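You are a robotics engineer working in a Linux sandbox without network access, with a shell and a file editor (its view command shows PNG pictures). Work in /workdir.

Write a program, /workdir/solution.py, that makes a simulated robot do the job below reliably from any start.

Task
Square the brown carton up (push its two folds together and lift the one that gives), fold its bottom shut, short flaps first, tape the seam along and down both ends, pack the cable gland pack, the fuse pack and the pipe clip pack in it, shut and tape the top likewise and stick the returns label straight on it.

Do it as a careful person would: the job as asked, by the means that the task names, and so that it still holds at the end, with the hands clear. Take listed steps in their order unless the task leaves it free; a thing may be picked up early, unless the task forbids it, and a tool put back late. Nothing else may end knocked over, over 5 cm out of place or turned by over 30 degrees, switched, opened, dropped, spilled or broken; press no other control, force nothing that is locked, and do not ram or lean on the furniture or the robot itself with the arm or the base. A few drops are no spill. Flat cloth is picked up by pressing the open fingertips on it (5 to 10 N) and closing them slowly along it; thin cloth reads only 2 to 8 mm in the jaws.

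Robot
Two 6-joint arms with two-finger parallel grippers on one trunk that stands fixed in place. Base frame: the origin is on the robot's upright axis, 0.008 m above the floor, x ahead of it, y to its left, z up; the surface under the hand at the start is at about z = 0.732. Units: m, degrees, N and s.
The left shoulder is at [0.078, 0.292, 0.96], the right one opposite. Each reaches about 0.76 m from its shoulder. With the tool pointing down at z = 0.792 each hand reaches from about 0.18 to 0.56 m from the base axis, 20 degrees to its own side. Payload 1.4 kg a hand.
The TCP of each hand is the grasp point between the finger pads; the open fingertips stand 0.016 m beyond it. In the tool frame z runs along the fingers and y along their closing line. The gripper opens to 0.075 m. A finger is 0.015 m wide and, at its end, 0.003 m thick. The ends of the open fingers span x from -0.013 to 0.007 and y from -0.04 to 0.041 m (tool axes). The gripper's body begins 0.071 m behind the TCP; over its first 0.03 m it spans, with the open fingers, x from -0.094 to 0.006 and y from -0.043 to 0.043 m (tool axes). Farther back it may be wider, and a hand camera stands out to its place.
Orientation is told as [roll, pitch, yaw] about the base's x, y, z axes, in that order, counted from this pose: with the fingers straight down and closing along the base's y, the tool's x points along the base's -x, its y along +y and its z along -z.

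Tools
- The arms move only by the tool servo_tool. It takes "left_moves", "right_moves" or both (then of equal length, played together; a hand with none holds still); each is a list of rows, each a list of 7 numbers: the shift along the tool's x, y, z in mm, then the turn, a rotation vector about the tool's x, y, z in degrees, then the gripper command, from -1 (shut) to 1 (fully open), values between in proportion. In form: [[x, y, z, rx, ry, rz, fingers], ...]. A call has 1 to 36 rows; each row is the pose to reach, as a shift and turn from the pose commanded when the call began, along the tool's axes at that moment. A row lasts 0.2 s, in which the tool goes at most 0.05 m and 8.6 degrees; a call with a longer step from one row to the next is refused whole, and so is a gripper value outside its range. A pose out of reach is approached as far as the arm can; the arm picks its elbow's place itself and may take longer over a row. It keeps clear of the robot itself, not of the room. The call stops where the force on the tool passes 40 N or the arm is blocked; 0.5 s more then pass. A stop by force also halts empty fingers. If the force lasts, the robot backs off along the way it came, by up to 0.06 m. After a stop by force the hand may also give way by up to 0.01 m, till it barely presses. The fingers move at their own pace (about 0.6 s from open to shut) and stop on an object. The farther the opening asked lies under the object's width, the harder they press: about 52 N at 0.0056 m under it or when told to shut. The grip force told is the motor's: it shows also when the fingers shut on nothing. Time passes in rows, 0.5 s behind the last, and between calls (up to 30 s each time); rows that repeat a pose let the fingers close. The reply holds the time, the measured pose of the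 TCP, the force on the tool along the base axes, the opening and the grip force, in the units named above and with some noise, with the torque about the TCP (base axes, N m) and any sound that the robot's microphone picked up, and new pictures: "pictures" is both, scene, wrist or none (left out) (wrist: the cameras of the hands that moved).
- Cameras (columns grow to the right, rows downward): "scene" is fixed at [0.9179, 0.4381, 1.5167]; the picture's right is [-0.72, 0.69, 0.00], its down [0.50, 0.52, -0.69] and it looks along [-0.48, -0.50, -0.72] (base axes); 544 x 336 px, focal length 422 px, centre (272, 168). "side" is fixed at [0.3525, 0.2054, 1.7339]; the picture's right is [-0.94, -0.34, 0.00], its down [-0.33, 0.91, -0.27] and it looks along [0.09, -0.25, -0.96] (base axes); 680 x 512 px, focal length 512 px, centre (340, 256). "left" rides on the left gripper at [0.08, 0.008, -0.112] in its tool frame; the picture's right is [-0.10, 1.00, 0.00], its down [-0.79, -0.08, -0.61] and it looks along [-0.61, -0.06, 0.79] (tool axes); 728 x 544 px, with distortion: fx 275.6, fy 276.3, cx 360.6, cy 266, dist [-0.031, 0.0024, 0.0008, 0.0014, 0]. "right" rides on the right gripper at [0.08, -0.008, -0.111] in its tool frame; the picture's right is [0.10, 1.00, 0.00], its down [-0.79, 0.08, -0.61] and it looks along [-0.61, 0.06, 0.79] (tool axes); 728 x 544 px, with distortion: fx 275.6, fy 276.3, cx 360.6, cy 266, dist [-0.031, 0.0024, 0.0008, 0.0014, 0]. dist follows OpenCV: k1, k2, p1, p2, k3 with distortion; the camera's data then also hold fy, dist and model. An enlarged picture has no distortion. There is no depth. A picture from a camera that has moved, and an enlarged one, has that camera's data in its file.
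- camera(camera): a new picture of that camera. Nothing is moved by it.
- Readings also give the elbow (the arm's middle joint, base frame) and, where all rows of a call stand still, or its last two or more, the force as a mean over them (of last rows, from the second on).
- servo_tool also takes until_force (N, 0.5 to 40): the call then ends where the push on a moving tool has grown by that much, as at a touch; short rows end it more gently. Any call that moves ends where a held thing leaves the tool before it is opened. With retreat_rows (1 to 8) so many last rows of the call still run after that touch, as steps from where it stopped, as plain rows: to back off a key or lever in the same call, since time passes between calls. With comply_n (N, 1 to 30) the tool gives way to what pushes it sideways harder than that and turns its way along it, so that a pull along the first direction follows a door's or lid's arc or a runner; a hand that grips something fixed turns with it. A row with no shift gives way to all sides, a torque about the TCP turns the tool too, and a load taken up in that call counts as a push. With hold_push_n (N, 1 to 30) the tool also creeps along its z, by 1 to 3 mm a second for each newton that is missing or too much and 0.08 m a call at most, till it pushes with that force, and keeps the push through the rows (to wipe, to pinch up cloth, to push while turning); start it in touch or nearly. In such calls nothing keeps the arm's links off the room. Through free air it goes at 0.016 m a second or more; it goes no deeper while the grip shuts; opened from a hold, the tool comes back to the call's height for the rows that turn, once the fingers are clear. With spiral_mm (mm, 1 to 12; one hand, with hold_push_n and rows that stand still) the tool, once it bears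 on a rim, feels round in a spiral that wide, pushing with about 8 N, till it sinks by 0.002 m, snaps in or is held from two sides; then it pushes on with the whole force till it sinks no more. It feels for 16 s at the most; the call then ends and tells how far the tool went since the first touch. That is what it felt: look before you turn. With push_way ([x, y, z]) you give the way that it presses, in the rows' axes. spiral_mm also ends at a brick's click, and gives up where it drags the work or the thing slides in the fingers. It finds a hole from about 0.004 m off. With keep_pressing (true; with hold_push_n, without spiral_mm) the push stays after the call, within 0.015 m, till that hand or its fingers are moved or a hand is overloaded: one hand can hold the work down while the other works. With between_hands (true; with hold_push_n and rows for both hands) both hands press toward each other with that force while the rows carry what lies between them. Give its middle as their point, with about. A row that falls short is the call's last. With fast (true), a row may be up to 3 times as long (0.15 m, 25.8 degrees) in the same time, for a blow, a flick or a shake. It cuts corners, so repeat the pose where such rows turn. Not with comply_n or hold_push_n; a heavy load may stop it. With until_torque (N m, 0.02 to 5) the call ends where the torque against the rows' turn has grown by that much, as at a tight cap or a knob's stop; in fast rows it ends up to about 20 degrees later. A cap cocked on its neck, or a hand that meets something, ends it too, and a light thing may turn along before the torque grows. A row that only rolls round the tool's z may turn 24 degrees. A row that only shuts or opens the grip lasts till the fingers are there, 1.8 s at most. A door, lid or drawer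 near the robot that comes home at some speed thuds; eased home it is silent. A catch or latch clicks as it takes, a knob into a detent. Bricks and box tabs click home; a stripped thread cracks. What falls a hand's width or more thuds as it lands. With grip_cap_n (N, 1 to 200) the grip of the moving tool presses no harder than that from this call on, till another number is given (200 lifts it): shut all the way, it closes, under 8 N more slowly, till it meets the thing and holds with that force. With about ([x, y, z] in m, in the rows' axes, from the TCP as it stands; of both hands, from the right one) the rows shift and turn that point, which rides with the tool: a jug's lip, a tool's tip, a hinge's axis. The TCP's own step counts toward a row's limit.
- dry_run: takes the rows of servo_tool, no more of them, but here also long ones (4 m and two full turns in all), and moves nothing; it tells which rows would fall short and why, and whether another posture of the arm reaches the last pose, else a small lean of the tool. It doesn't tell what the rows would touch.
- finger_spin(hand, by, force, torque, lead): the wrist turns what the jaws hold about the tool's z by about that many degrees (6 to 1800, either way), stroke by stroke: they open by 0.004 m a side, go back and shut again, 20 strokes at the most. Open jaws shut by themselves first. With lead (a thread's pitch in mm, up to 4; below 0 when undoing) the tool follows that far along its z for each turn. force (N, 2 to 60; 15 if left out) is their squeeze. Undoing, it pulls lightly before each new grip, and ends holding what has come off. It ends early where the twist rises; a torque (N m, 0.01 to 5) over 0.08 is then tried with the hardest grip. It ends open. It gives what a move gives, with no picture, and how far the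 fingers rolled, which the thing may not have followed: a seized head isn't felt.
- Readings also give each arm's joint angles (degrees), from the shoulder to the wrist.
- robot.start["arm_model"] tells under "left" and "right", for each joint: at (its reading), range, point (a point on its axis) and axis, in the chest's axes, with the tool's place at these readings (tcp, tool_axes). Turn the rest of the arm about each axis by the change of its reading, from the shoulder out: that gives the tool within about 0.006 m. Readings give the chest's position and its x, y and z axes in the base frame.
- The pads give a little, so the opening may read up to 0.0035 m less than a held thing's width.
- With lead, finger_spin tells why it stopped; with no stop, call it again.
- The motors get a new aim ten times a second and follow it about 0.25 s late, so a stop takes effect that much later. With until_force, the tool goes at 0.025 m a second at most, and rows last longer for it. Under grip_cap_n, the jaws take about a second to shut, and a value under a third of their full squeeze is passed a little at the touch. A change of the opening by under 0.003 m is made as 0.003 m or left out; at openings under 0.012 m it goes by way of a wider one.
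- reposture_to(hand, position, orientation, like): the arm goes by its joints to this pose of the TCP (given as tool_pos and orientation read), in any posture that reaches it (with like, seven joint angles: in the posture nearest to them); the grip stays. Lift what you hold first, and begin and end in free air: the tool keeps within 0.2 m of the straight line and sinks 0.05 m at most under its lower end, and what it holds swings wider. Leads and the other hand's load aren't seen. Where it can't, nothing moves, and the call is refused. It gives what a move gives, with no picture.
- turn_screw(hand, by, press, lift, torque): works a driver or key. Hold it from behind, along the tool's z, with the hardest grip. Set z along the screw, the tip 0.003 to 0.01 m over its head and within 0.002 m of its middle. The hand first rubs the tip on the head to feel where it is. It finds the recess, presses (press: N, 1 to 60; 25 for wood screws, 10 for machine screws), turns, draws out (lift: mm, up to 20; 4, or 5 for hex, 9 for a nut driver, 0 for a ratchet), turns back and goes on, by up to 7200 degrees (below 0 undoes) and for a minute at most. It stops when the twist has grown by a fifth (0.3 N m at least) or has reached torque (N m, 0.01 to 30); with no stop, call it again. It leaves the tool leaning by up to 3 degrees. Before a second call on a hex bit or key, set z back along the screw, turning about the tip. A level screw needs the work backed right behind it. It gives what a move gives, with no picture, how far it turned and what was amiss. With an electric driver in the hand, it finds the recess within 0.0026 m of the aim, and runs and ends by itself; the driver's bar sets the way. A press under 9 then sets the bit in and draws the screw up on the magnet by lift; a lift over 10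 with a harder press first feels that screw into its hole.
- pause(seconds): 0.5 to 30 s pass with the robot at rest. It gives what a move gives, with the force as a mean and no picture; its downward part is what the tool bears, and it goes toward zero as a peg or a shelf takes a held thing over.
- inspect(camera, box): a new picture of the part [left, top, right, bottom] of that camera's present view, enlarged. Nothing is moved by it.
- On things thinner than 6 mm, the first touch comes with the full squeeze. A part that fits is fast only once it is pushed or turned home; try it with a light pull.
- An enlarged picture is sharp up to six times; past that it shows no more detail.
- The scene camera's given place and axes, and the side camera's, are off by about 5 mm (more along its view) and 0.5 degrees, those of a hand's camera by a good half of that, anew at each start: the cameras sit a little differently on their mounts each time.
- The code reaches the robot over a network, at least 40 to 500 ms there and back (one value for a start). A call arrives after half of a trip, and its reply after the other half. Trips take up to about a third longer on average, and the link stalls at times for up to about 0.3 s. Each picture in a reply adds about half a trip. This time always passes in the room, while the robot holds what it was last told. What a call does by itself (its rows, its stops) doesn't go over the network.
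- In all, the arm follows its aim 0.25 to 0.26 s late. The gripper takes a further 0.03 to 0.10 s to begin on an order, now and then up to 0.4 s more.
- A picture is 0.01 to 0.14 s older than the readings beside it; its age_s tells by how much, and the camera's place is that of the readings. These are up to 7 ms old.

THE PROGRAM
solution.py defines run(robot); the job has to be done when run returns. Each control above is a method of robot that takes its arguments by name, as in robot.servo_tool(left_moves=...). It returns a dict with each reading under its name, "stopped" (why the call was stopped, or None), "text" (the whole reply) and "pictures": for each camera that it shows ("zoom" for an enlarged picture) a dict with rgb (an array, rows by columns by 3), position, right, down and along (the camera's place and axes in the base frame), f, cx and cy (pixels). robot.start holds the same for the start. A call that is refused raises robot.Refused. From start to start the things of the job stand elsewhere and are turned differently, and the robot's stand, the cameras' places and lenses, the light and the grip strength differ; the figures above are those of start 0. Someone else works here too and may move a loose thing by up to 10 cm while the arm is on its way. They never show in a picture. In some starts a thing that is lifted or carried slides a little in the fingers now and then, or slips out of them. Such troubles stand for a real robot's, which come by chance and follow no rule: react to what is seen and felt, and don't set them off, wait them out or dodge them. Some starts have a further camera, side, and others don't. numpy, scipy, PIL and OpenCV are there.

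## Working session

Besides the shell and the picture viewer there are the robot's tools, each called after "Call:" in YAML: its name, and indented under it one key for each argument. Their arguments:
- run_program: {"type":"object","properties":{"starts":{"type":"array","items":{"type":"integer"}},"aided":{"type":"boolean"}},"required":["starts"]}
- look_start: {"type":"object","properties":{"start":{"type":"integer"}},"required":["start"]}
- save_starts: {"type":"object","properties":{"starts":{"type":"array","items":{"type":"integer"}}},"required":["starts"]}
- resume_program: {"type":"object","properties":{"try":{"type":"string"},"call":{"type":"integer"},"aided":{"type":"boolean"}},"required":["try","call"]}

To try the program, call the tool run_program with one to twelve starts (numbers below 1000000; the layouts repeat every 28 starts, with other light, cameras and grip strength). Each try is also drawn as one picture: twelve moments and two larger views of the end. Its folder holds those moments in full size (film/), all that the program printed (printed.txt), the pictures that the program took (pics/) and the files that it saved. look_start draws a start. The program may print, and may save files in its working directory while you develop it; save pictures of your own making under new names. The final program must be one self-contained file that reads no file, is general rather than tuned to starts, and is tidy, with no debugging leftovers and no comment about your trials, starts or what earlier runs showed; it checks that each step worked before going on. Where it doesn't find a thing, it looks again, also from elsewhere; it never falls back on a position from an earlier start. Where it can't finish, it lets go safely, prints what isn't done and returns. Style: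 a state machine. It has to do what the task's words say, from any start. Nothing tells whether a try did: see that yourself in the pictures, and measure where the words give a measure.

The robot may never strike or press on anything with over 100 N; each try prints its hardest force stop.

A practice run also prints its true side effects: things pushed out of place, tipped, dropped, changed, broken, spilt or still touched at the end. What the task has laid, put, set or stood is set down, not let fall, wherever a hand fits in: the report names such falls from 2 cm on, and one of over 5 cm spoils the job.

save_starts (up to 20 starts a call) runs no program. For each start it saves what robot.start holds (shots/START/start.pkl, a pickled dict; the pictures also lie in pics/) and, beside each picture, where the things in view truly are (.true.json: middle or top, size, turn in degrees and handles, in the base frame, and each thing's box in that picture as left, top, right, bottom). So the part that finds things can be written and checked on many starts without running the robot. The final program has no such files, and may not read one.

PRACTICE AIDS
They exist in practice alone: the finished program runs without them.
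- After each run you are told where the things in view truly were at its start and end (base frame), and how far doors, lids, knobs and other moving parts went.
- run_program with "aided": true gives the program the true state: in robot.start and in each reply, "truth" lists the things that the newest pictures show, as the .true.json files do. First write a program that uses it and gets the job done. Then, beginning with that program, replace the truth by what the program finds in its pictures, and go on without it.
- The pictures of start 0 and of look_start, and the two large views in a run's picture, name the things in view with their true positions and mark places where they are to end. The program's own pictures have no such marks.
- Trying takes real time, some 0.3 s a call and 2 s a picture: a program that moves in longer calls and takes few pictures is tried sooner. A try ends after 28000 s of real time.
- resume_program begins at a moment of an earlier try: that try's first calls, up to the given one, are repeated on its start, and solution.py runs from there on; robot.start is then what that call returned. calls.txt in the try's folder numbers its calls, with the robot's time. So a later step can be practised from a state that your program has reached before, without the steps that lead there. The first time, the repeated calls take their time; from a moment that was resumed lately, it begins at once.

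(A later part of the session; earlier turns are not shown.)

Call:
run_program:
  starts: [95,96,97,98,99,100,101,102,103,104,105,106]
  aided: true

```text
start 95: the simulator could not run this start; take another

start 96: the simulator could not run this start; take another

start 97: the simulator could not run this start; take another

start 98: the program ran to its end; ended at 1308 s after 763 calls; force stops 0; side effects: none; picture: runs/137_start98/film.png
truly, at the start (base frame, m): brown carton middle [0.459, -0.199, 0.735], turned -82.0 degrees; cable gland pack middle [0.522, 0.021, 0.753], turned 158.0 degrees; brown carton inside top [0.415, -0.205, 0.812], turned -82.0 degrees; fuse pack middle [0.447, 0.171, 0.743], turned -37.0 degrees; pipe clip pack middle [0.401, 0.007, 0.752], turned -131.0 degrees; returns label middle [0.607, 0.17, 0.809], turned -98.0 degrees; brown carton left bottom flap middle [0.37, -0.175, 0.742], turned to 0.0 degrees (shut 90.0, open 0.0); brown carton front bottom flap middle [0.371, -0.21, 0.735], turned to 0.0 degrees (shut 90.0, open 0.0); brown carton left wall middle [0.454, -0.164, 0.742], turned to 2.0 degrees (shut 90.0, open 0.0); brown carton back bottom flap middle [0.39, -0.359, 0.744], turned to 0.0 degrees (shut 90.0, open 0.0); brown carton back wall middle [0.478, -0.347, 0.744], turned to 178.0 degrees (shut 90.0, open 0.0); brown carton left top flap middle [0.538, -0.153, 0.742], turned to 0.0 degrees (shut 90.0, open 0.0); brown carton front top flap middle [0.547, -0.187, 0.735], turned to 0.0 degrees (shut 90.0, open 0.0); brown carton back top flap middle [0.567, -0.336, 0.744], turned to 0.0 degrees (shut 90.0, open 0.0)
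truly, at the end (base frame, m): brown carton middle [0.509, -0.032, 0.786], turned -45.0 degrees; cable gland pack middle [0.515, 0.254, 0.76], turned 3.0 degrees; brown carton inside top [0.455, -0.086, 0.741], turned -45.0 degrees; fuse pack middle [0.447, 0.171, 0.743], turned -37.0 degrees; pipe clip pack middle [0.62, 0.344, 0.752], turned 136.0 degrees; returns label middle [0.607, 0.17, 0.809], turned -98.0 degrees; brown carton back top flap middle [0.405, -0.145, 0.875], turned to 0.3 degrees (shut 90.0, open 0.0); blue tape gun middle [0.423, -0.471, 0.762], turned 50.0 degrees; brown carton left top flap middle [0.378, -0.01, 0.871], turned to 0.2 degrees (shut 90.0, open 0.0); brown carton back wall middle [0.405, -0.145, 0.786], turned to 92.5 degrees (shut 90.0, open 0.0); brown carton right top flap middle [0.536, -0.167, 0.871], turned to -0.0 degrees (shut 90.0, open 0.0); brown carton left wall middle [0.378, -0.009, 0.786], turned to 87.5 degrees (shut 90.0, open 0.0); brown carton right wall middle [0.536, -0.168, 0.786], turned to 87.5 degrees (shut 90.0, open 0.0); brown carton front top flap middle [0.51, -0.031, 0.875], turned to -1.4 degrees (shut 90.0, open 0.0); brown carton back bottom flap middle [0.432, -0.118, 0.735], turned to 90.2 degrees (shut 90.0, open 0.0); brown carton right bottom flap middle [0.508, -0.142, 0.739], turned to 89.9 degrees (shut 90.0, open 0.0)
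truly, parts that move: brown carton left bottom flap turns from 90 (shut) to 0 (open) degrees: 0 at the start, 0 to 114.3 on the way, 89.9 at the end; brown carton front bottom flap turns from 90 (shut) to 0 (open) degrees: 0 at the start, -3.5 to 90.3 on the way, 90.2 at the end; brown carton left wall turns from 90 (shut) to 0 (open) degrees: 2 at the start, 2 to 135 on the way, 87.5 at the end; brown carton back bottom flap turns from 90 (shut) to 0 (open) degrees: 0 at the start, -7.1 to 90.3 on the way, 90.2 at the end; brown carton back wall turns from 90 (shut) to 0 (open) degrees: 178 at the start, 45 to 178 on the way, 92.5 at the end; brown carton left top flap turns from 90 (shut) to 0 (open) degrees: 0 at the start, 0 to 0.3 on the way, 0.2 at the end; brown carton front top flap turns from 90 (shut) to 0 (open) degrees: 0 at the start, -8.9 to 2.6 on the way, -1.4 at the end; brown carton back top flap turns from 90 (shut) to 0 (open) degrees: 0 at the start, -0.2 to 8.9 on the way, 0.3 at the end

start 99: the program ran to its end; ended at 371 s after 250 calls; force stops 0; side effects: pk carton left bottom is still touched; pk carton back bottom is still touched; pk carton front top is still touched; picture: runs/137_start99/film.png
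truly, at the start (base frame, m): brown carton middle [0.476, -0.08, 0.732], turned -91.0 degrees; cable gland pack middle [0.307, 0.097, 0.75], turned -174.0 degrees; brown carton inside top [0.432, -0.079, 0.809], turned -91.0 degrees; fuse pack middle [0.309, 0.205, 0.74], turned -107.0 degrees; pipe clip pack middle [0.458, 0.253, 0.749], turned -90.0 degrees; returns label middle [0.566, 0.209, 0.806], turned -63.0 degrees; brown carton front bottom flap middle [0.387, -0.079, 0.732], turned to 0.0 degrees (shut 90.0, open 0.0); brown carton back bottom flap middle [0.385, -0.229, 0.741], turned to 0.0 degrees (shut 90.0, open 0.0); brown carton left bottom flap middle [0.392, -0.044, 0.739], turned to 0.0 degrees (shut 90.0, open 0.0); brown carton right bottom flap middle [0.389, -0.264, 0.735], turned to -0.0 degrees (shut 90.0, open 0.0); brown carton back wall middle [0.474, -0.23, 0.741], turned to 178.0 degrees (shut 90.0, open 0.0); brown carton left wall middle [0.477, -0.045, 0.739], turned to 2.0 degrees (shut 90.0, open 0.0); brown carton right wall middle [0.474, -0.265, 0.735], turned to 2.0 degrees (shut 90.0, open 0.0); brown carton left top flap middle [0.562, -0.046, 0.739], turned to 0.0 degrees (shut 90.0, open 0.0); brown carton front top flap middle [0.565, -0.081, 0.732], turned to 0.0 degrees (shut 90.0, open 0.0); brown carton back top flap middle [0.563, -0.231, 0.741], turned to 0.0 degrees (shut 90.0, open 0.0)
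truly, at the end (base frame, m): brown carton middle [0.314, -0.386, 0.924], turned -83.0 degrees; cable gland pack middle [0.344, 0.397, 0.75], turned 135.0 degrees; brown carton inside top [0.227, -0.396, 0.909], turned -83.0 degrees; fuse pack middle [0.309, 0.205, 0.74], turned -107.0 degrees; pipe clip pack middle [0.458, 0.253, 0.749], turned -90.0 degrees; returns label middle [0.566, 0.209, 0.806], turned -63.0 degrees; brown carton left top flap middle [0.258, -0.284, 1.04], turned to -1.4 degrees (shut 90.0, open 0.0); brown carton front top flap middle [0.338, -0.39, 1.009], turned to 10.9 degrees (shut 90.0, open 0.0); brown carton left wall middle [0.229, -0.282, 0.961], turned to 93.5 degrees (shut 90.0, open 0.0); brown carton back top flap middle [0.201, -0.403, 1.061], turned to -0.8 degrees (shut 90.0, open 0.0); brown carton back wall middle [0.171, -0.399, 0.978], turned to 86.5 degrees (shut 90.0, open 0.0); brown carton right top flap middle [0.286, -0.506, 1.021], turned to 0.7 degrees (shut 90.0, open 0.0); brown carton left bottom flap middle [0.199, -0.279, 0.881], turned to -0.5 degrees (shut 90.0, open 0.0); brown carton front bottom flap middle [0.282, -0.383, 0.841], turned to 0.7 degrees (shut 90.0, open 0.0); brown carton right wall middle [0.256, -0.503, 0.941], turned to 93.5 degrees (shut 90.0, open 0.0); brown carton back bottom flap middle [0.139, -0.396, 0.895], turned to -0.1 degrees (shut 90.0, open 0.0)
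truly, parts that move: brown carton front bottom flap turns from 90 (shut) to 0 (open) degrees: 0 at the start, 0 to 0.9 on the way, 0.7 at the end; brown carton back bottom flap turns from 90 (shut) to 0 (open) degrees: 0 at the start, -1.2 to 0.2 on the way, -0.1 at the end; brown carton left bottom flap turns from 90 (shut) to 0 (open) degrees: 0 at the start, -1.5 to 1.2 on the way, -0.5 at the end; brown carton right bottom flap turns from 90 (shut) to 0 (open) degrees: -0 at the start, -0 to -0 on the way, 0 at the end; brown carton back wall turns from 90 (shut) to 0 (open) degrees: 178 at the start, 45 to 178 on the way, 86.5 at the end; brown carton left wall turns from 90 (shut) to 0 (open) degrees: 2 at the start, 2 to 135 on the way, 93.5 at the end; brown carton right wall turns from 90 (shut) to 0 (open) degrees: 2 at the start, 2 to 135 on the way, 93.5 at the end; brown carton left top flap turns from 90 (shut) to 0 (open) degrees: 0 at the start, -1.5 to 2.4 on the way, -1.4 at the end

start 100: the simulator could not run this start; take another

start 101: the program ran to its end; ended at 1434 s after 754 calls; force stops 0; side effects: none; picture: runs/137_start101/film.png
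truly, at the start (base frame, m): brown carton middle [0.468, 0.028, 0.75], turned -73.0 degrees; cable gland pack middle [0.383, 0.209, 0.768], turned 0.0 degrees; brown carton inside top [0.425, 0.015, 0.827], turned -73.0 degrees; fuse pack middle [0.486, 0.23, 0.758], turned -74.0 degrees; pipe clip pack middle [0.488, 0.44, 0.767], turned -58.0 degrees; returns label middle [0.614, 0.271, 0.824], turned -113.0 degrees; brown carton left bottom flap middle [0.376, 0.037, 0.757], turned to 0.0 degrees (shut 90.0, open 0.0); brown carton front bottom flap middle [0.383, 0.002, 0.75], turned to 0.0 degrees (shut 90.0, open 0.0); brown carton back bottom flap middle [0.427, -0.141, 0.759], turned to 0.0 degrees (shut 90.0, open 0.0); brown carton left wall middle [0.457, 0.062, 0.757], turned to 2.0 degrees (shut 90.0, open 0.0); brown carton back wall middle [0.512, -0.115, 0.759], turned to 178.0 degrees (shut 90.0, open 0.0); label feeder middle [0.638, 0.262, 0.786], turned -113.0 degrees; brown carton left top flap middle [0.538, 0.087, 0.757], turned to 0.0 degrees (shut 90.0, open 0.0); brown carton front top flap middle [0.552, 0.055, 0.75], turned to 0.0 degrees (shut 90.0, open 0.0); brown carton back top flap middle [0.597, -0.089, 0.759], turned to 0.0 degrees (shut 90.0, open 0.0)
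truly, at the end (base frame, m): brown carton middle [0.517, -0.024, 0.801], turned -43.0 degrees; cable gland pack middle [0.528, -0.082, 0.775], turned -47.0 degrees; brown carton inside top [0.465, -0.08, 0.756], turned -43.0 degrees; fuse pack middle [0.514, -0.117, 0.805], turned -42.0 degrees; pipe clip pack middle [0.487, -0.14, 0.774], turned -42.0 degrees; returns label middle [0.614, 0.271, 0.824], turned -113.0 degrees; brown carton back top flap middle [0.442, -0.112, 0.851], turned to 90.3 degrees (shut 90.0, open 0.0); brown carton back wall middle [0.416, -0.14, 0.801], turned to 91.9 degrees (shut 90.0, open 0.0); brown carton right top flap middle [0.52, -0.133, 0.848], turned to 90.0 degrees (shut 90.0, open 0.0); brown carton left top flap middle [0.413, -0.031, 0.848], turned to 90.0 degrees (shut 90.0, open 0.0); brown carton front top flap middle [0.491, -0.052, 0.851], turned to 90.3 degrees (shut 90.0, open 0.0); brown carton back bottom flap middle [0.442, -0.112, 0.75], turned to 90.0 degrees (shut 90.0, open 0.0); brown carton right wall middle [0.549, -0.158, 0.801], turned to 88.1 degrees (shut 90.0, open 0.0); brown carton left wall middle [0.384, -0.007, 0.801], turned to 88.1 degrees (shut 90.0, open 0.0); brown carton left bottom flap middle [0.413, -0.031, 0.754], turned to 89.7 degrees (shut 90.0, open 0.0); brown carton front bottom flap middle [0.491, -0.052, 0.75], turned to 90.0 degrees (shut 90.0, open 0.0)
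truly, parts that move: brown carton left bottom flap turns from 90 (shut) to 0 (open) degrees: 0 at the start, 0 to 114 on the way, 89.7 at the end; brown carton front bottom flap turns from 90 (shut) to 0 (open) degrees: 0 at the start, -2.3 to 90.3 on the way, 90 at the end; brown carton back bottom flap turns from 90 (shut) to 0 (open) degrees: 0 at the start, -7.1 to 90.3 on the way, 90 at the end; brown carton left wall turns from 90 (shut) to 0 (open) degrees: 2 at the start, 2 to 135 on the way, 88.1 at the end; brown carton back wall turns from 90 (shut) to 0 (open) degrees: 178 at the start, 45 to 178 on the way, 91.9 at the end; brown carton left top flap turns from 90 (shut) to 0 (open) degrees: 0 at the start, 0 to 112.7 on the way, 90 at the end; brown carton front top flap turns from 90 (shut) to 0 (open) degrees: 0 at the start, -9.3 to 90.3 on the way, 90.3 at the end; brown carton back top flap turns from 90 (shut) to 0 (open) degrees: 0 at the start, -0.3 to 90.3 on the way, 90.3 at the end

start 102: the program ran to its end; ended at 727 s after 427 calls; force stops 0; side effects: none; picture: runs/137_start102/film.png
truly, at the start (base frame, m): brown carton middle [0.478, -0.11, 0.743], turned -102.0 degrees; cable gland pack middle [0.405, 0.27, 0.761], turned -130.0 degrees; brown carton inside top [0.434, -0.101, 0.819], turned -102.0 degrees; fuse pack middle [0.537, 0.034, 0.751], turned 172.0 degrees; pipe clip pack middle [0.553, 0.306, 0.76], turned -66.0 degrees; returns label middle [0.634, 0.128, 0.816], turned -102.0 degrees; brown carton front bottom flap middle [0.391, -0.093, 0.743], turned to 0.0 degrees (shut 90.0, open 0.0); brown carton left bottom flap middle [0.402, -0.059, 0.749], turned to 0.0 degrees (shut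 90.0, open 0.0); brown carton back bottom flap middle [0.361, -0.24, 0.752], turned to 0.0 degrees (shut 90.0, open 0.0); brown carton left wall middle [0.485, -0.076, 0.749], turned to 2.0 degrees (shut 90.0, open 0.0); brown carton back wall middle [0.448, -0.257, 0.752], turned to 178.0 degrees (shut 90.0, open 0.0); brown carton left top flap middle [0.568, -0.093, 0.749], turned to 0.0 degrees (shut 90.0, open 0.0); brown carton front top flap middle [0.565, -0.128, 0.743], turned to 0.0 degrees (shut 90.0, open 0.0); brown carton back top flap middle [0.535, -0.275, 0.752], turned to 0.0 degrees (shut 90.0, open 0.0); label feeder middle [0.659, 0.123, 0.778], turned -102.0 degrees
truly, at the end (base frame, m): brown carton middle [0.499, -0.032, 0.793], turned -45.0 degrees; cable gland pack middle [0.503, -0.1, 0.768], turned 130.0 degrees; brown carton inside top [0.445, -0.086, 0.749], turned -45.0 degrees; fuse pack middle [0.457, 0.414, 0.751], turned -165.0 degrees; pipe clip pack middle [0.553, 0.306, 0.76], turned -66.0 degrees; returns label middle [0.634, 0.128, 0.816], turned -102.0 degrees; brown carton back top flap middle [0.395, -0.145, 0.882], turned to -0.1 degrees (shut 90.0, open 0.0); brown carton back wall middle [0.395, -0.145, 0.793], turned to 92.3 degrees (shut 90.0, open 0.0); brown carton right top flap middle [0.526, -0.167, 0.878], turned to -0.0 degrees (shut 90.0, open 0.0); blue tape gun middle [0.322, -0.487, 0.77], turned 40.0 degrees; brown carton left top flap middle [0.368, -0.01, 0.878], turned to 0.0 degrees (shut 90.0, open 0.0); brown carton right wall middle [0.526, -0.167, 0.793], turned to 87.7 degrees (shut 90.0, open 0.0); brown carton back bottom flap middle [0.422, -0.118, 0.743], turned to 90.2 degrees (shut 90.0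, open 0.0); brown carton front top flap middle [0.5, -0.031, 0.882], turned to -1.4 degrees (shut 90.0, open 0.0); brown carton right bottom flap middle [0.498, -0.141, 0.747], turned to 89.9 degrees (shut 90.0, open 0.0); brown carton left wall middle [0.368, -0.01, 0.793], turned to 87.7 degrees (shut 90.0, open 0.0)
truly, parts that move: brown carton front bottom flap turns from 90 (shut) to 0 (open) degrees: 0 at the start, -0.8 to 90.3 on the way, 90.2 at the end; brown carton left bottom flap turns from 90 (shut) to 0 (open) degrees: 0 at the start, 0 to 112.5 on the way, 89.9 at the end; brown carton back bottom flap turns from 90 (shut) to 0 (open) degrees: 0 at the start, -7.8 to 90.3 on the way, 90.2 at the end; brown carton left wall turns from 90 (shut) to 0 (open) degrees: 2 at the start, 2 to 135 on the way, 87.7 at the end; brown carton back wall turns from 90 (shut) to 0 (open) degrees: 178 at the start, 45 to 178 on the way, 92.3 at the end; brown carton left top flap turns from 90 (shut) to 0 (open) degrees: 0 at the start, 0 to 0 on the way, 0 at the end; brown carton front top flap turns from 90 (shut) to 0 (open) degrees: 0 at the start, -9.2 to 2.4 on the way, -1.4 at the end; brown carton back top flap turns from 90 (shut) to 0 (open) degrees: 0 at the start, -0.1 to 8.4 on the way, -0.1 at the end

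start 103: the simulator could not run this start; take another

start 104: the program ran to its end; ended at 1385 s after 864 calls; force stops 0; side effects: none; picture: runs/137_start104/film.png
truly, at the start (base frame, m): brown carton middle [0.435, -0.019, 0.739], turned -68.0 degrees; cable gland pack middle [0.222, 0.295, 0.757], turned 113.0 degrees; brown carton inside top [0.394, -0.036, 0.815], turned -68.0 degrees; fuse pack middle [0.321, 0.326, 0.747], turned 40.0 degrees; pipe clip pack middle [0.415, 0.523, 0.756], turned 49.0 degrees; returns label middle [0.495, 0.363, 0.812], turned -74.0 degrees; brown carton left bottom flap middle [0.343, -0.019, 0.745], turned to 0.0 degrees (shut 90.0, open 0.0); brown carton front bottom flap middle [0.353, -0.053, 0.739], turned to 0.0 degrees (shut 90.0, open 0.0); brown carton left wall middle [0.422, 0.013, 0.745], turned to 2.0 degrees (shut 90.0, open 0.0); label feeder middle [0.519, 0.37, 0.774], turned -74.0 degrees; brown carton left top flap middle [0.5, 0.046, 0.745], turned to 0.0 degrees (shut 90.0, open 0.0); brown carton back bottom flap middle [0.41, -0.191, 0.748], turned to 0.0 degrees (shut 90.0, open 0.0); brown carton front top flap middle [0.517, 0.015, 0.739], turned to 0.0 degrees (shut 90.0, open 0.0); brown carton back wall middle [0.492, -0.158, 0.748], turned to 178.0 degrees (shut 90.0, open 0.0); brown carton back top flap middle [0.574, -0.124, 0.748], turned to 0.0 degrees (shut 90.0, open 0.0)
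truly, at the end (base frame, m): brown carton middle [0.5, -0.035, 0.789], turned -43.0 degrees; cable gland pack middle [0.509, -0.091, 0.764], turned 130.0 degrees; brown carton inside top [0.448, -0.091, 0.745], turned -43.0 degrees; fuse pack middle [0.49, -0.128, 0.793], turned -45.0 degrees; returns label middle [0.473, -0.068, 0.842], turned -133.0 degrees; brown carton back top flap middle [0.425, -0.123, 0.84], turned to 90.2 degrees (shut 90.0, open 0.0); brown carton back wall middle [0.399, -0.151, 0.789], turned to 91.8 degrees (shut 90.0, open 0.0); brown carton right top flap middle [0.503, -0.144, 0.836], turned to 90.0 degrees (shut 90.0, open 0.0); brown carton left top flap middle [0.397, -0.042, 0.836], turned to 90.0 degrees (shut 90.0, open 0.0); label feeder middle [0.519, 0.37, 0.774], turned -74.0 degrees; brown carton front top flap middle [0.474, -0.063, 0.84], turned to 90.3 degrees (shut 90.0, open 0.0); brown carton right wall middle [0.532, -0.169, 0.789], turned to 88.2 degrees (shut 90.0, open 0.0); brown carton back bottom flap middle [0.425, -0.123, 0.739], turned to 90.0 degrees (shut 90.0, open 0.0); brown carton left wall middle [0.368, -0.017, 0.789], turned to 88.2 degrees (shut 90.0, open 0.0); brown carton left bottom flap middle [0.397, -0.042, 0.742], turned to 89.7 degrees (shut 90.0, open 0.0); blue tape gun middle [0.601, -0.331, 0.766], turned 30.0 degrees
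truly, parts that move: brown carton left bottom flap turns from 90 (shut) to 0 (open) degrees: 0 at the start, 0 to 114.9 on the way, 89.7 at the end; brown carton front bottom flap turns from 90 (shut) to 0 (open) degrees: 0 at the start, -2.3 to 90.3 on the way, 90 at the end; brown carton left wall turns from 90 (shut) to 0 (open) degrees: 2 at the start, 2 to 135 on the way, 88.2 at the end; brown carton left top flap turns from 90 (shut) to 0 (open) degrees: 0 at the start, 0 to 115.2 on the way, 90 at the end; brown carton back bottom flap turns from 90 (shut) to 0 (open) degrees: 0 at the start, -16 to 90.3 on the way, 90 at the end; brown carton front top flap turns from 90 (shut) to 0 (open) degrees: 0 at the start, -8.4 to 90.3 on the way, 90.3 at the end; brown carton back wall turns from 90 (shut) to 0 (open) degrees: 178 at the start, 45 to 178 on the way, 91.8 at the end; brown carton back top flap turns from 90 (shut) to 0 (open) degrees: 0 at the start, -1.2 to 90.3 on the way, 90.2 at the end

start 105: the simulator could not run this start; take another

start 106: the program ran to its end; ended at 1077 s after 684 calls; force stops 0; side effects: none; picture: runs/137_start106/film.png
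truly, at the start (base frame, m): brown carton middle [0.388, 0.018, 0.741], turned -83.0 degrees; cable gland pack middle [0.335, 0.222, 0.76], turned -67.0 degrees; brown carton inside top [0.344, 0.013, 0.818], turned -83.0 degrees; fuse pack middle [0.437, 0.198, 0.75], turned -172.0 degrees; pipe clip pack middle [0.287, 0.366, 0.759], turned -46.0 degrees; returns label middle [0.553, 0.252, 0.815], turned -97.0 degrees; brown carton left bottom flap middle [0.299, 0.043, 0.748], turned to 0.0 degrees (shut 90.0, open 0.0); brown carton front bottom flap middle [0.3, 0.007, 0.741], turned to 0.0 degrees (shut 90.0, open 0.0); brown carton left wall middle [0.384, 0.053, 0.748], turned to 2.0 degrees (shut 90.0, open 0.0); brown carton back bottom flap middle [0.318, -0.141, 0.751], turned to 0.0 degrees (shut 90.0, open 0.0); brown carton back wall middle [0.406, -0.131, 0.751], turned to 178.0 degrees (shut 90.0, open 0.0); brown carton left top flap middle [0.468, 0.063, 0.748], turned to 0.0 degrees (shut 90.0, open 0.0); brown carton front top flap middle [0.476, 0.029, 0.741], turned to 0.0 degrees (shut 90.0, open 0.0); brown carton right wall middle [0.41, -0.166, 0.744], turned to 2.0 degrees (shut 90.0, open 0.0); brown carton back top flap middle [0.494, -0.12, 0.751], turned to 0.0 degrees (shut 90.0, open 0.0); brown carton right top flap middle [0.495, -0.155, 0.744], turned to -0.0 degrees (shut 90.0, open 0.0)
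truly, at the end (base frame, m): brown carton middle [0.487, -0.028, 0.792], turned -44.0 degrees; cable gland pack middle [0.492, -0.087, 0.767], turned -51.0 degrees; brown carton inside top [0.434, -0.083, 0.747], turned -44.0 degrees; fuse pack middle [0.47, -0.116, 0.796], turned 134.0 degrees; pipe clip pack middle [0.448, -0.144, 0.766], turned -41.0 degrees; returns label middle [0.465, -0.063, 0.845], turned -134.0 degrees; brown carton back top flap middle [0.409, -0.113, 0.843], turned to 90.2 degrees (shut 90.0, open 0.0); brown carton back wall middle [0.383, -0.141, 0.792], turned to 91.5 degrees (shut 90.0, open 0.0); brown carton right top flap middle [0.487, -0.136, 0.839], turned to 90.0 degrees (shut 90.0, open 0.0); brown carton left top flap middle [0.383, -0.032, 0.839], turned to 90.0 degrees (shut 90.0, open 0.0); brown carton front top flap middle [0.461, -0.055, 0.843], turned to 90.3 degrees (shut 90.0, open 0.0); brown carton right wall middle [0.515, -0.162, 0.792], turned to 88.5 degrees (shut 90.0, open 0.0); brown carton back bottom flap middle [0.409, -0.113, 0.741], turned to 90.0 degrees (shut 90.0, open 0.0); brown carton left wall middle [0.355, -0.006, 0.792], turned to 88.5 degrees (shut 90.0, open 0.0); label feeder middle [0.579, 0.249, 0.777], turned -97.0 degrees; brown carton left bottom flap middle [0.383, -0.032, 0.745], turned to 89.7 degrees (shut 90.0, open 0.0)
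truly, parts that move: brown carton left bottom flap turns from 90 (shut) to 0 (open) degrees: 0 at the start, 0 to 115.5 on the way, 89.7 at the end; brown carton front bottom flap turns from 90 (shut) to 0 (open) degrees: 0 at the start, 0 to 90.3 on the way, 90 at the end; brown carton left wall turns from 90 (shut) to 0 (open) degrees: 2 at the start, 2 to 135 on the way, 88.5 at the end; brown carton back bottom flap turns from 90 (shut) to 0 (open) degrees: 0 at the start, -8.5 to 90.3 on the way, 90 at the end; brown carton back wall turns from 90 (shut) to 0 (open) degrees: 178 at the start, 45 to 178 on the way, 91.5 at the end; brown carton left top flap turns from 90 (shut) to 0 (open) degrees: 0 at the start, 0 to 116.9 on the way, 90 at the end; brown carton front top flap turns from 90 (shut) to 0 (open) degrees: 0 at the start, -9.5 to 90.3 on the way, 90.3 at the end; brown carton right wall turns from 90 (shut) to 0 (open) degrees: 2 at the start, 2 to 135 on the way, 88.5 at the end
```

```bash
cd /workdir && ls runs | grep 137 && ./sm 137
```

```text
137_start100
137_start101
137_start102
137_start103
137_start104
137_start105
137_start106
137_start95
137_start96
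137_start97
137_start98
137_start99
100:  (0 events)
101: take_label@668 !SETBACK 687 the label has stayed on its feeder [take_label] | take_label@690 !SETBACK 708 the label has stayed on its feeder [take_label] | take_label@711 !SETBACK 729 the label has stayed on its feeder [take_label] | take_label@732 !SETBACK 751 the label has stayed on its feeder [take_label] | END in take_label@732 754 2252s (4 events)
102: stow_pack@377 !SETBACK 396 the cable gland pack is not in the carton [stow_pack] | take_pack@399 !SETBACK 403 the left arm has no room [take_pack, put_aside, carry, fetch, plan_aside, plan_carry, rate_holds, __init__] | take_pack@406 !SETBACK 410 the left arm has no room [take_pack, put_aside, carry, fetch, plan_aside, plan_carry, rate_holds, __init__] | take_pack@413 !SETBACK 417 the left arm has no room [take_pack, put_aside, carry, fetch, plan_aside, plan_carry, rate_holds, __init__] | END in take_pack@420 427 1477s (5 events)
103:  (0 events)
104: square@64 !SETBACK 75 a finger has slipped off its fold [square, prise, squeeze] | square@101 !SETBACK 120 the carton has not opened [square, prise] | take_pack@446 !SETBACK 505 the cable gland pack lies awkwardly [take_pack, fetch, plan_packing] | END in check_label@854 864 2248s (3 events)
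105:  (0 events)
106: END in check_label@674 684 1935s (0 events)
95:  (0 events)
96:  (0 events)
97:  (0 events)
98: stow_pack@420 !STOP 422 row 5 (left hand): the held thing left the tool | !SETBACK 423 an arm has been stopped [stow_pack, travel, go, move, play, play] | !RECOVER 535 Setback(the cable gland pack cannot be set right) [come_away, come_away, set_right] | !RECOVER 649 Setback(the cable gland pack cannot be set right) [come_away, come_away, set_right] | END in stow_pack@420 763 1881s (5 events)
99: square@76 !SETBACK 118 the carton is not as it should be [square, locate] | !STOP 121 row 6 (right hand): the held thing left the tool | arrange@122 !SETBACK 172 the carton is not to be seen [arrange, sight, seek] | arrange@175 !SETBACK 197 the carton is not to be seen [arrange, sight, seek] | END in arrange@225 250 1188s (6 events)
```

```bash
cd /workdir && for s in 95 96 97 100 103 105; do echo $s; ls -la runs/137_start$s | head; done; ls shots | tr '\n' ' '; df -h /workdir /tmp; du -sh runs
```

```text
95
total 3988
drwxr-xr-x   4 agent agent    4096 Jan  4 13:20 .
drwxr-xr-x 209 agent agent   12288 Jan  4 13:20 ..
drwxr-xr-x   2 agent agent    4096 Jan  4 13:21 .link
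-rw-r--r--   1 agent agent 3904632 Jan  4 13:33 log.pkl
-rw-r--r--   1 agent agent    1932 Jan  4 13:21 log.txt
drwxr-xr-x   2 agent agent    4096 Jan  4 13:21 pics
-rw-r--r--   1 agent agent       0 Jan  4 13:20 printed.txt
-rw-r--r--   1 agent agent  144470 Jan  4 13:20 solution.py
96
total 3872
drwxr-xr-x   4 agent agent    4096 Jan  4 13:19 .
drwxr-xr-x 209 agent agent   12288 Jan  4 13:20 ..
drwxr-xr-x   2 agent agent    4096 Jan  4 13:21 .link
-rw-r--r--   1 agent agent 3786942 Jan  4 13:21 log.pkl
-rw-r--r--   1 agent agent    2039 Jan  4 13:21 log.txt
drwxr-xr-x   2 agent agent    4096 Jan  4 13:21 pics
-rw-r--r--   1 agent agent       0 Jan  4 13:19 printed.txt
-rw-r--r--   1 agent agent  144470 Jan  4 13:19 solution.py
97
total 3924
drwxr-xr-x   4 agent agent    4096 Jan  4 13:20 .
drwxr-xr-x 209 agent agent   12288 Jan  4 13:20 ..
drwxr-xr-x   2 agent agent    4096 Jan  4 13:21 .link
-rw-r--r--   1 agent agent 3839965 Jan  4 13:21 log.pkl
-rw-r--r--   1 agent agent    1940 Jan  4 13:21 log.txt
drwxr-xr-x   2 agent agent    4096 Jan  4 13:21 pics
-rw-r--r--   1 agent agent       0 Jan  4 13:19 printed.txt
-rw-r--r--   1 agent agent  144470 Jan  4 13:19 solution.py
100
total 4064
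drwxr-xr-x   4 agent agent    4096 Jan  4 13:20 .
drwxr-xr-x 209 agent agent   12288 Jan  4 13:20 ..
drwxr-xr-x   2 agent agent    4096 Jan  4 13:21 .link
-rw-r--r--   1 agent agent 3982400 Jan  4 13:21 log.pkl
-rw-r--r--   1 agent agent    2037 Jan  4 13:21 log.txt
drwxr-xr-x   2 agent agent    4096 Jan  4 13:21 pics
-rw-r--r--   1 agent agent       0 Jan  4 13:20 printed.txt
-rw-r--r--   1 agent agent  144470 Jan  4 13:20 solution.py
103
total 3884
drwxr-xr-x   4 agent agent    4096 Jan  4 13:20 .
drwxr-xr-x 209 agent agent   12288 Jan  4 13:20 ..
drwxr-xr-x   2 agent agent    4096 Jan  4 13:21 .link
-rw-r--r--   1 agent agent 3800511 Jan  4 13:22 log.pkl
-rw-r--r--   1 agent agent    2068 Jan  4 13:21 log.txt
drwxr-xr-x   2 agent agent    4096 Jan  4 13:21 pics
-rw-r--r--   1 agent agent       0 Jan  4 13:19 printed.txt
-rw-r--r--   1 agent agent  144470 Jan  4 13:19 solution.py
105
total 3996
drwxr-xr-x   4 agent agent    4096 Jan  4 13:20 .
drwxr-xr-x 209 agent agent   12288 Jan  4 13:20 ..
drwxr-xr-x   2 agent agent    4096 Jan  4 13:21 .link
-rw-r--r--   1 agent agent 3912462 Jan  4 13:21 log.pkl
-rw-r--r--   1 agent agent    1995 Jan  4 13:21 log.txt
drwxr-xr-x   2 agent agent    4096 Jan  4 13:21 pics
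-rw-r--r--   1 agent agent       0 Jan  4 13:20 printed.txt
-rw-r--r--   1 agent agent  144470 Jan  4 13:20 solution.py
0 1 10 11 111 113 115 118 12 13 139 14 141 143 146 15 16 169 17 171 18 19 197 2 20 21 22 225 23 24 25 26 27 28 280 28001 28003 28027 282 284 285 287 288 289 29 290 291 292 293 294 295 296 297 298 299 3 30 300 301 302 303 304 305 306 308 31 310 312 313 315 316 317 318 319 320 321 322 323 324 325 326 327 328 329 330 331 332 333 334 336 338 340 341 343 344 345 346 347 348 349 350 4 5 55 57 6 66 69 7 71 8 83 85 87 9 90 Filesystem      Size  Used Avail Use% Mounted on
/dev/vda        252G   12G   70G  15% /
/dev/vda        252G   12G   70G  15% /
9.4G	runs
```

```bash
cd /workdir && for s in 95 96 103; do echo == $s; cut -c1-200 runs/137_start$s/log.txt; ls -la --time-style=full-iso runs/137_start$s/pics | tail -3; done; ls -la --time-style=full-iso runs/137_start*/log.pkl; free -m; nproc
```

```text
== 95
= 0 survey 0s wall 2  @486,-90,746 y-92 t0
  1 travel r 301,-257,1022 e -2,0,-0 F -0,-0,0 g 0 # wall 2  @486,-90,746 y-92 t0 
  2 travel l 302,258,1024 e -2,1,2 F -0,0,2 g 0 # wall 2  @486,-90,746 y-92 t0 
= 6 measure 8s wall 2  @486,-90,746 y-92 t0
  9 travel l 348,30,925 e 1,1,-1 F 1,-1,-2 g 0 # wall 2  @486,-90,746 y-92 t0 
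  11 travel l 319,46,890 e -0,1,1 F -1,0,1 g 0 # wall 2  @486,-90,746 y-92 t0 
  13 travel l 413,103,898 e -1,-1,-0 F -4,3,4 g 0 # wall 2  @486,-90,746 y-92 t0 
  15 travel l 490,28,973 e -0,1,0 F -0,0,0 g 0 # wall 2  @486,-90,746 y-92 t0 
  17 travel l 340,-145,954 e -0,-1,-0 F -0,0,1 g 0 # wall 2  @486,-90,746 y-92 t0 
  19 travel l 392,-124,908 e 0,1,0 F 1,-1,-2 g 0 # wall 2  
  21 travel l 520,18,890 e -0,0,-3 F 1,-0,0 g 0 # wall 2  
  23 travel l 446,88,923 e -0,-0,-2 F -0,1,1 g 0 # wall 2  
  25 travel l 326,47,896 e -0,1,1 F 1,-1,-1 g 0 # wall 2  
  27 travel l 297,236,1023 e -2,-0,1 F -0,1,2 g 0 # wall 2  
  29 travel l 290,385,1025 e -2,-0,3 F -0,0,1 g 0 # wall 2  @486,-90,746 y-92 t0 
  31 travel r 395,-147,903 e 0,0,0 F 1,1,-3 g 0 # wall 2  @486,-90,746 y-92 t0 
  33 travel r 472,-74,873 e -1,-1,1 F -0,0,0 g 0 # wall 2  @486,-90,746 y-92 t0 
  35 travel r 302,-61,925 e 0,-0,-1 F -1,0,1 g 0 # wall 2  @486,-90,746 y-92 t0 
  37 travel r 365,-160,878 e -1,-0,-1 F 0,-0,0 g 0 # wall 2  @486,-90,746 y-92 t0 
  39 travel r 407,-225,953 e -1,1,-2 F -0,-1,1 g 0 # wall 2  @486,-90,746 y-92 t0 
  41 travel r 495,-292,916 e -0,-0,1 F 1,-0,0 g 0 # wall 2  @486,-90,746 y-92 t0 
  43 travel r 396,1,883 e 0,1,-1 F 0,-0,-0 g 0 # wall 2  @486,-90,746 y-92 t0 
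  45 travel r 285,-46,905 e 0,1,1 F -0,-0,0 g 0 # wall 2  @486,-90,746 y-92 t0 
  47 travel r 363,-148,882 e -1,-0,0 F -0,-0,1 g 0 # wall 2  @486,-90,746 y-92 t0 
  49 travel r 298,-237,1023 e -1,-1,1 F -0,-0,2 g 0 # wall 2  @486,-90,746 y-92 t0 
  51 travel r 290,-385,1024 e -3,-1,2 F -0,0,2 g 0 # wall 2  @486,-90,746 y-92 t0 
-rw-r--r-- 1 agent agent 513926 1970-01-01 00:00:00.000000000 +0000 061_right.png
-rw-r--r-- 1 agent agent    274 1970-01-01 00:00:00.000000000 +0000 063_right.json
-rw-r--r-- 1 agent agent 505880 1970-01-01 00:00:00.000000000 +0000 063_right.png
== 96
= 0 survey 0s wall 2  @386,-84,748 y-67 t0
  1 travel r 304,-260,1022 e -0,-2,-0 F -0,0,-0 g 0 # wall 2  @386,-84,748 y-67 t0 
  2 travel l 305,258,1022 e 1,1,0 F 0,-1,-1 g 0 # wall 2  @386,-84,748 y-67 t0 
= 6 measure 7s wall 2  @386,-84,748 y-67 t0
  9 travel l 269,67,927 e 1,1,0 F -0,-1,-1 g 0 # wall 2  @386,-84,748 y-67 t0 
  11 travel l 233,61,907 e 1,2,0 F -3,1,3 g 0 # wall 2  @386,-84,748 y-67 t0 
  13 travel l 322,51,865 e 1,-0,-1 F 1,-0,-0 g 0 # wall 2  @386,-84,748 y-67 t0 
  15 travel l 264,-83,980 e 1,2,1 F -1,0,1 g 0 # wall 2  @386,-84,748 y-67 t0 
  17 travel l 429,92,926 e -1,1,-2 F -0,0,1 g 0 # wall 2  @386,-84,748 y-67 t0 
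  19 travel l 367,-64,874 e 1,1,1 F -0,-0,-1 g 0 # wall 2  @386,-84,748 y-67 t0 
  21 travel l 198,-120,931 e 1,-2,-0 F 0,-0,-1 g 0 # wall 2  @386,-84,748 y-67 t0 
  23 travel l 287,16,881 e -0,-1,1 F -1,2,2 g 0 # wall 2  @386,-84,748 y-67 t0 
  25 travel l 406,102,922 e 0,0,-1 F 1,-0,1 g 0 # wall 2  @386,-84,748 y-67 t0 
  27 travel l 299,239,1023 e -0,4,1 F -0,-0,2 g 0 # wall 2  @386,-84,748 y-67 t0 
  29 travel l 292,386,1026 e -0,1,4 F -0,0,-0 g 0 # wall 2  @386,-84,748 y-67 t0 
  31 travel r 309,-161,905 e 2,-1,0 F 0,2,-5 g 0 # wall 2  @386,-84,748 y-67 t0 
  33 travel r 326,-43,861 e -1,-2,3 F -0,0,0 g 0 # wall 2  @386,-84,748 y-67 t0 
  35 travel r 430,-199,882 e -1,1,-3 F 0,-1,1 g 0 # wall 2  @386,-84,748 y-67 t0 
  37 travel r 301,-262,918 e -0,1,-1 F -1,-2,1 g 0 # wall 2  @386,-84,748 y-67 t0 
  39 travel r 317,-108,858 e -0,-0,-2 F 0,0,-0 g 0 # wall 2  @386,-84,748 y-67 t0 
  41 travel r 205,-11,926 e -0,-1,-1 F -0,0,1 g 0 # wall 2  @386,-84,748 y-67 t0 
  43 travel r 394,-269,927 e -2,1,0 F 0,-0,2 g 0 # wall 2  @386,-84,748 y-67 t0 
  45 travel r 330,-120,863 e 0,-1,1 F -3,-0,4 g 0 # wall 2  @386,-84,748 y-67 t0 
  47 travel r 270,-39,975 e -1,-2,-2 F -1,-0,1 g 0 # wall 2  @386,-84,748 y-67 t0 
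  49 travel r 298,-236,1023 e -1,-0,1 F -0,0,2 g 0 # wall 2  @386,-84,748 y-67 t0 
  51 travel r 290,-383,1025 e -3,1,3 F -0,0,1 g 0 # wall 2  @386,-84,748 y-67 t0 
-rw-r--r-- 1 agent agent 510847 1970-01-01 00:00:00.000000000 +0000 061_right.png
-rw-r--r-- 1 agent agent    276 1970-01-01 00:00:00.000000000 +0000 063_right.json
-rw-r--r-- 1 agent agent 522272 1970-01-01 00:00:00.000000000 +0000 063_right.png
== 103
= 0 survey 0s wall 2  @480,-183,744 y-93 t0
  1 travel r 300,-257,1021 e -3,0,-1 F -0,-0,1 g 0 # wall 2  @480,-183,744 y-93 t0 
  2 travel l 300,257,1024 e -4,-0,2 F 0,-0,-1 g 0 # wall 2  @480,-183,744 y-93 t0 
= 6 measure 7s wall 2  @480,-183,744 y-93 t0
  9 travel l 381,-47,930 e 3,-3,2 F 0,-1,-1 g 0 # wall 2  @480,-183,744 y-93 t0 
  11 travel l 312,-85,903 e -0,0,-2 F -1,0,1 g 0 # wall 2  @480,-183,744 y-93 t0 
  13 travel l 333,-175,954 e 1,2,-0 F -1,1,1 g 0 # wall 2  @480,-183,744 y-93 t0 
  15 travel l 461,13,902 e 1,-0,2 F -1,1,1 g 0 # wall 2  @480,-183,744 y-93 t0 
  17 travel l 351,-26,892 e 0,0,-0 F -1,1,1 g 0 # wall 2  @480,-183,744 y-93 t0 
  19 travel l 478,18,897 e -1,1,1 F -1,1,1 g 0 # wall 2  @480,-183,744 y-93 t0 
  21 travel l 482,-7,922 e 1,0,-3 F 0,-1,-0 g 0 # wall 2  @480,-183,744 y-93 t0 
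  23 travel l 368,-27,904 e 1,0,-1 F 0,-1,-1 g 0 # wall 2  @480,-183,744 y-93 t0 
  25 travel l 407,-181,849 e 1,2,1 F -0,0,-0 g 0 # wall 2  @480,-183,744 y-93 t0 
  27 travel l 298,236,1023 e -1,-0,1 F -0,0,-1 g 0 # wall 2  @480,-183,744 y-93 t0 
  29 travel l 288,382,1021 e -4,-2,-1 F -0,-0,1 g 0 # wall 2  @480,-183,744 y-93 t0 
  31 travel r 392,-237,903 e 2,0,-0 F 1,0,-2 g 0 # wall 2  @480,-183,744 y-93 t0 
  33 travel r 480,-247,865 e -2,1,1 F 0,-0,1 g 0 # wall 2  @480,-183,744 y-93 t0 
  35 travel r 411,-373,917 e -1,0,-2 F 1,-1,1 g 0 # wall 2  @480,-183,744 y-93 t0 
  37 travel r 374,-253,889 e 0,-1,1 F 3,2,-2 g 0 # wall 2  @480,-183,744 y-93 t0 
  39 travel r 359,-62,928 e -1,-2,-0 F -0,0,1 g 0 # wall 2  @480,-183,744 y-93 t0 
  41 travel r 364,-122,874 e 2,0,3 F 1,0,-1 g 0 # wall 2  @480,-183,744 y-93 t0 
  43 travel r 361,-191,887 e -0,-1,-2 F -1,0,1 g 0 # wall 2  @480,-183,744 y-93 t0 
  45 travel r 391,-298,874 e -3,0,-3 F 2,-0,-3 g 0 # wall 2  @480,-183,744 y-93 t0 
  47 travel r 428,-83,889 e -0,-0,1 F -0,0,1 g 0 # wall 2  @480,-183,744 y-93 t0 
  49 travel r 297,-235,1022 e -2,1,0 F -0,0,-0 g 0 # wall 2  @480,-183,744 y-93 t0 
  51 travel r 288,-382,1021 e -4,3,-1 F -0,-0,0 g 0 # wall 2  @480,-183,744 y-93 t0 
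-rw-r--r-- 1 agent agent 477269 1970-01-01 00:00:00.000000000 +0000 061_right.png
-rw-r--r-- 1 agent agent    275 1970-01-01 00:00:00.000000000 +0000 063_right.json
-rw-r--r-- 1 agent agent 473010 1970-01-01 00:00:00.000000000 +0000 063_right.png
-rw-r--r-- 1 agent agent  3982400 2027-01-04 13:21:19.657553317 +0000 runs/137_start100/log.pkl
-rw-r--r-- 1 agent agent 36754673 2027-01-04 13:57:31.361644916 +0000 runs/137_start101/log.pkl
-rw-r--r-- 1 agent agent 22532106 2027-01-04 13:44:47.141612682 +0000 runs/137_start102/log.pkl
-rw-r--r-- 1 agent agent  3800511 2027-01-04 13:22:13.013555567 +0000 runs/137_start103/log.pkl
-rw-r--r-- 1 agent agent 42692631 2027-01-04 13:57:52.325645800 +0000 runs/137_start104/log.pkl
-rw-r--r-- 1 agent agent  3912462 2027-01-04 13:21:17.977553246 +0000 runs/137_start105/log.pkl
-rw-r--r-- 1 agent agent 32351389 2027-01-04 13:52:27.189632086 +0000 runs/137_start106/log.pkl
-rw-r--r-- 1 agent agent  3904632 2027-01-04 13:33:43.837584705 +0000 runs/137_start95/log.pkl
-rw-r--r-- 1 agent agent  3786942 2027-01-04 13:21:51.905554677 +0000 runs/137_start96/log.pkl
-rw-r--r-- 1 agent agent  3839965 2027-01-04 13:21:12.721553024 +0000 runs/137_start97/log.pkl
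-rw-r--r-- 1 agent agent 33404879 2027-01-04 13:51:45.397630324 +0000 runs/137_start98/log.pkl
-rw-r--r-- 1 agent agent 17899813 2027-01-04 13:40:11.037601037 +0000 runs/137_start99/log.pkl
               total        used        free      shared  buff/cache   available
Mem:            3984         406        3212          13         615        3577
Swap:              0           0           0
2
```

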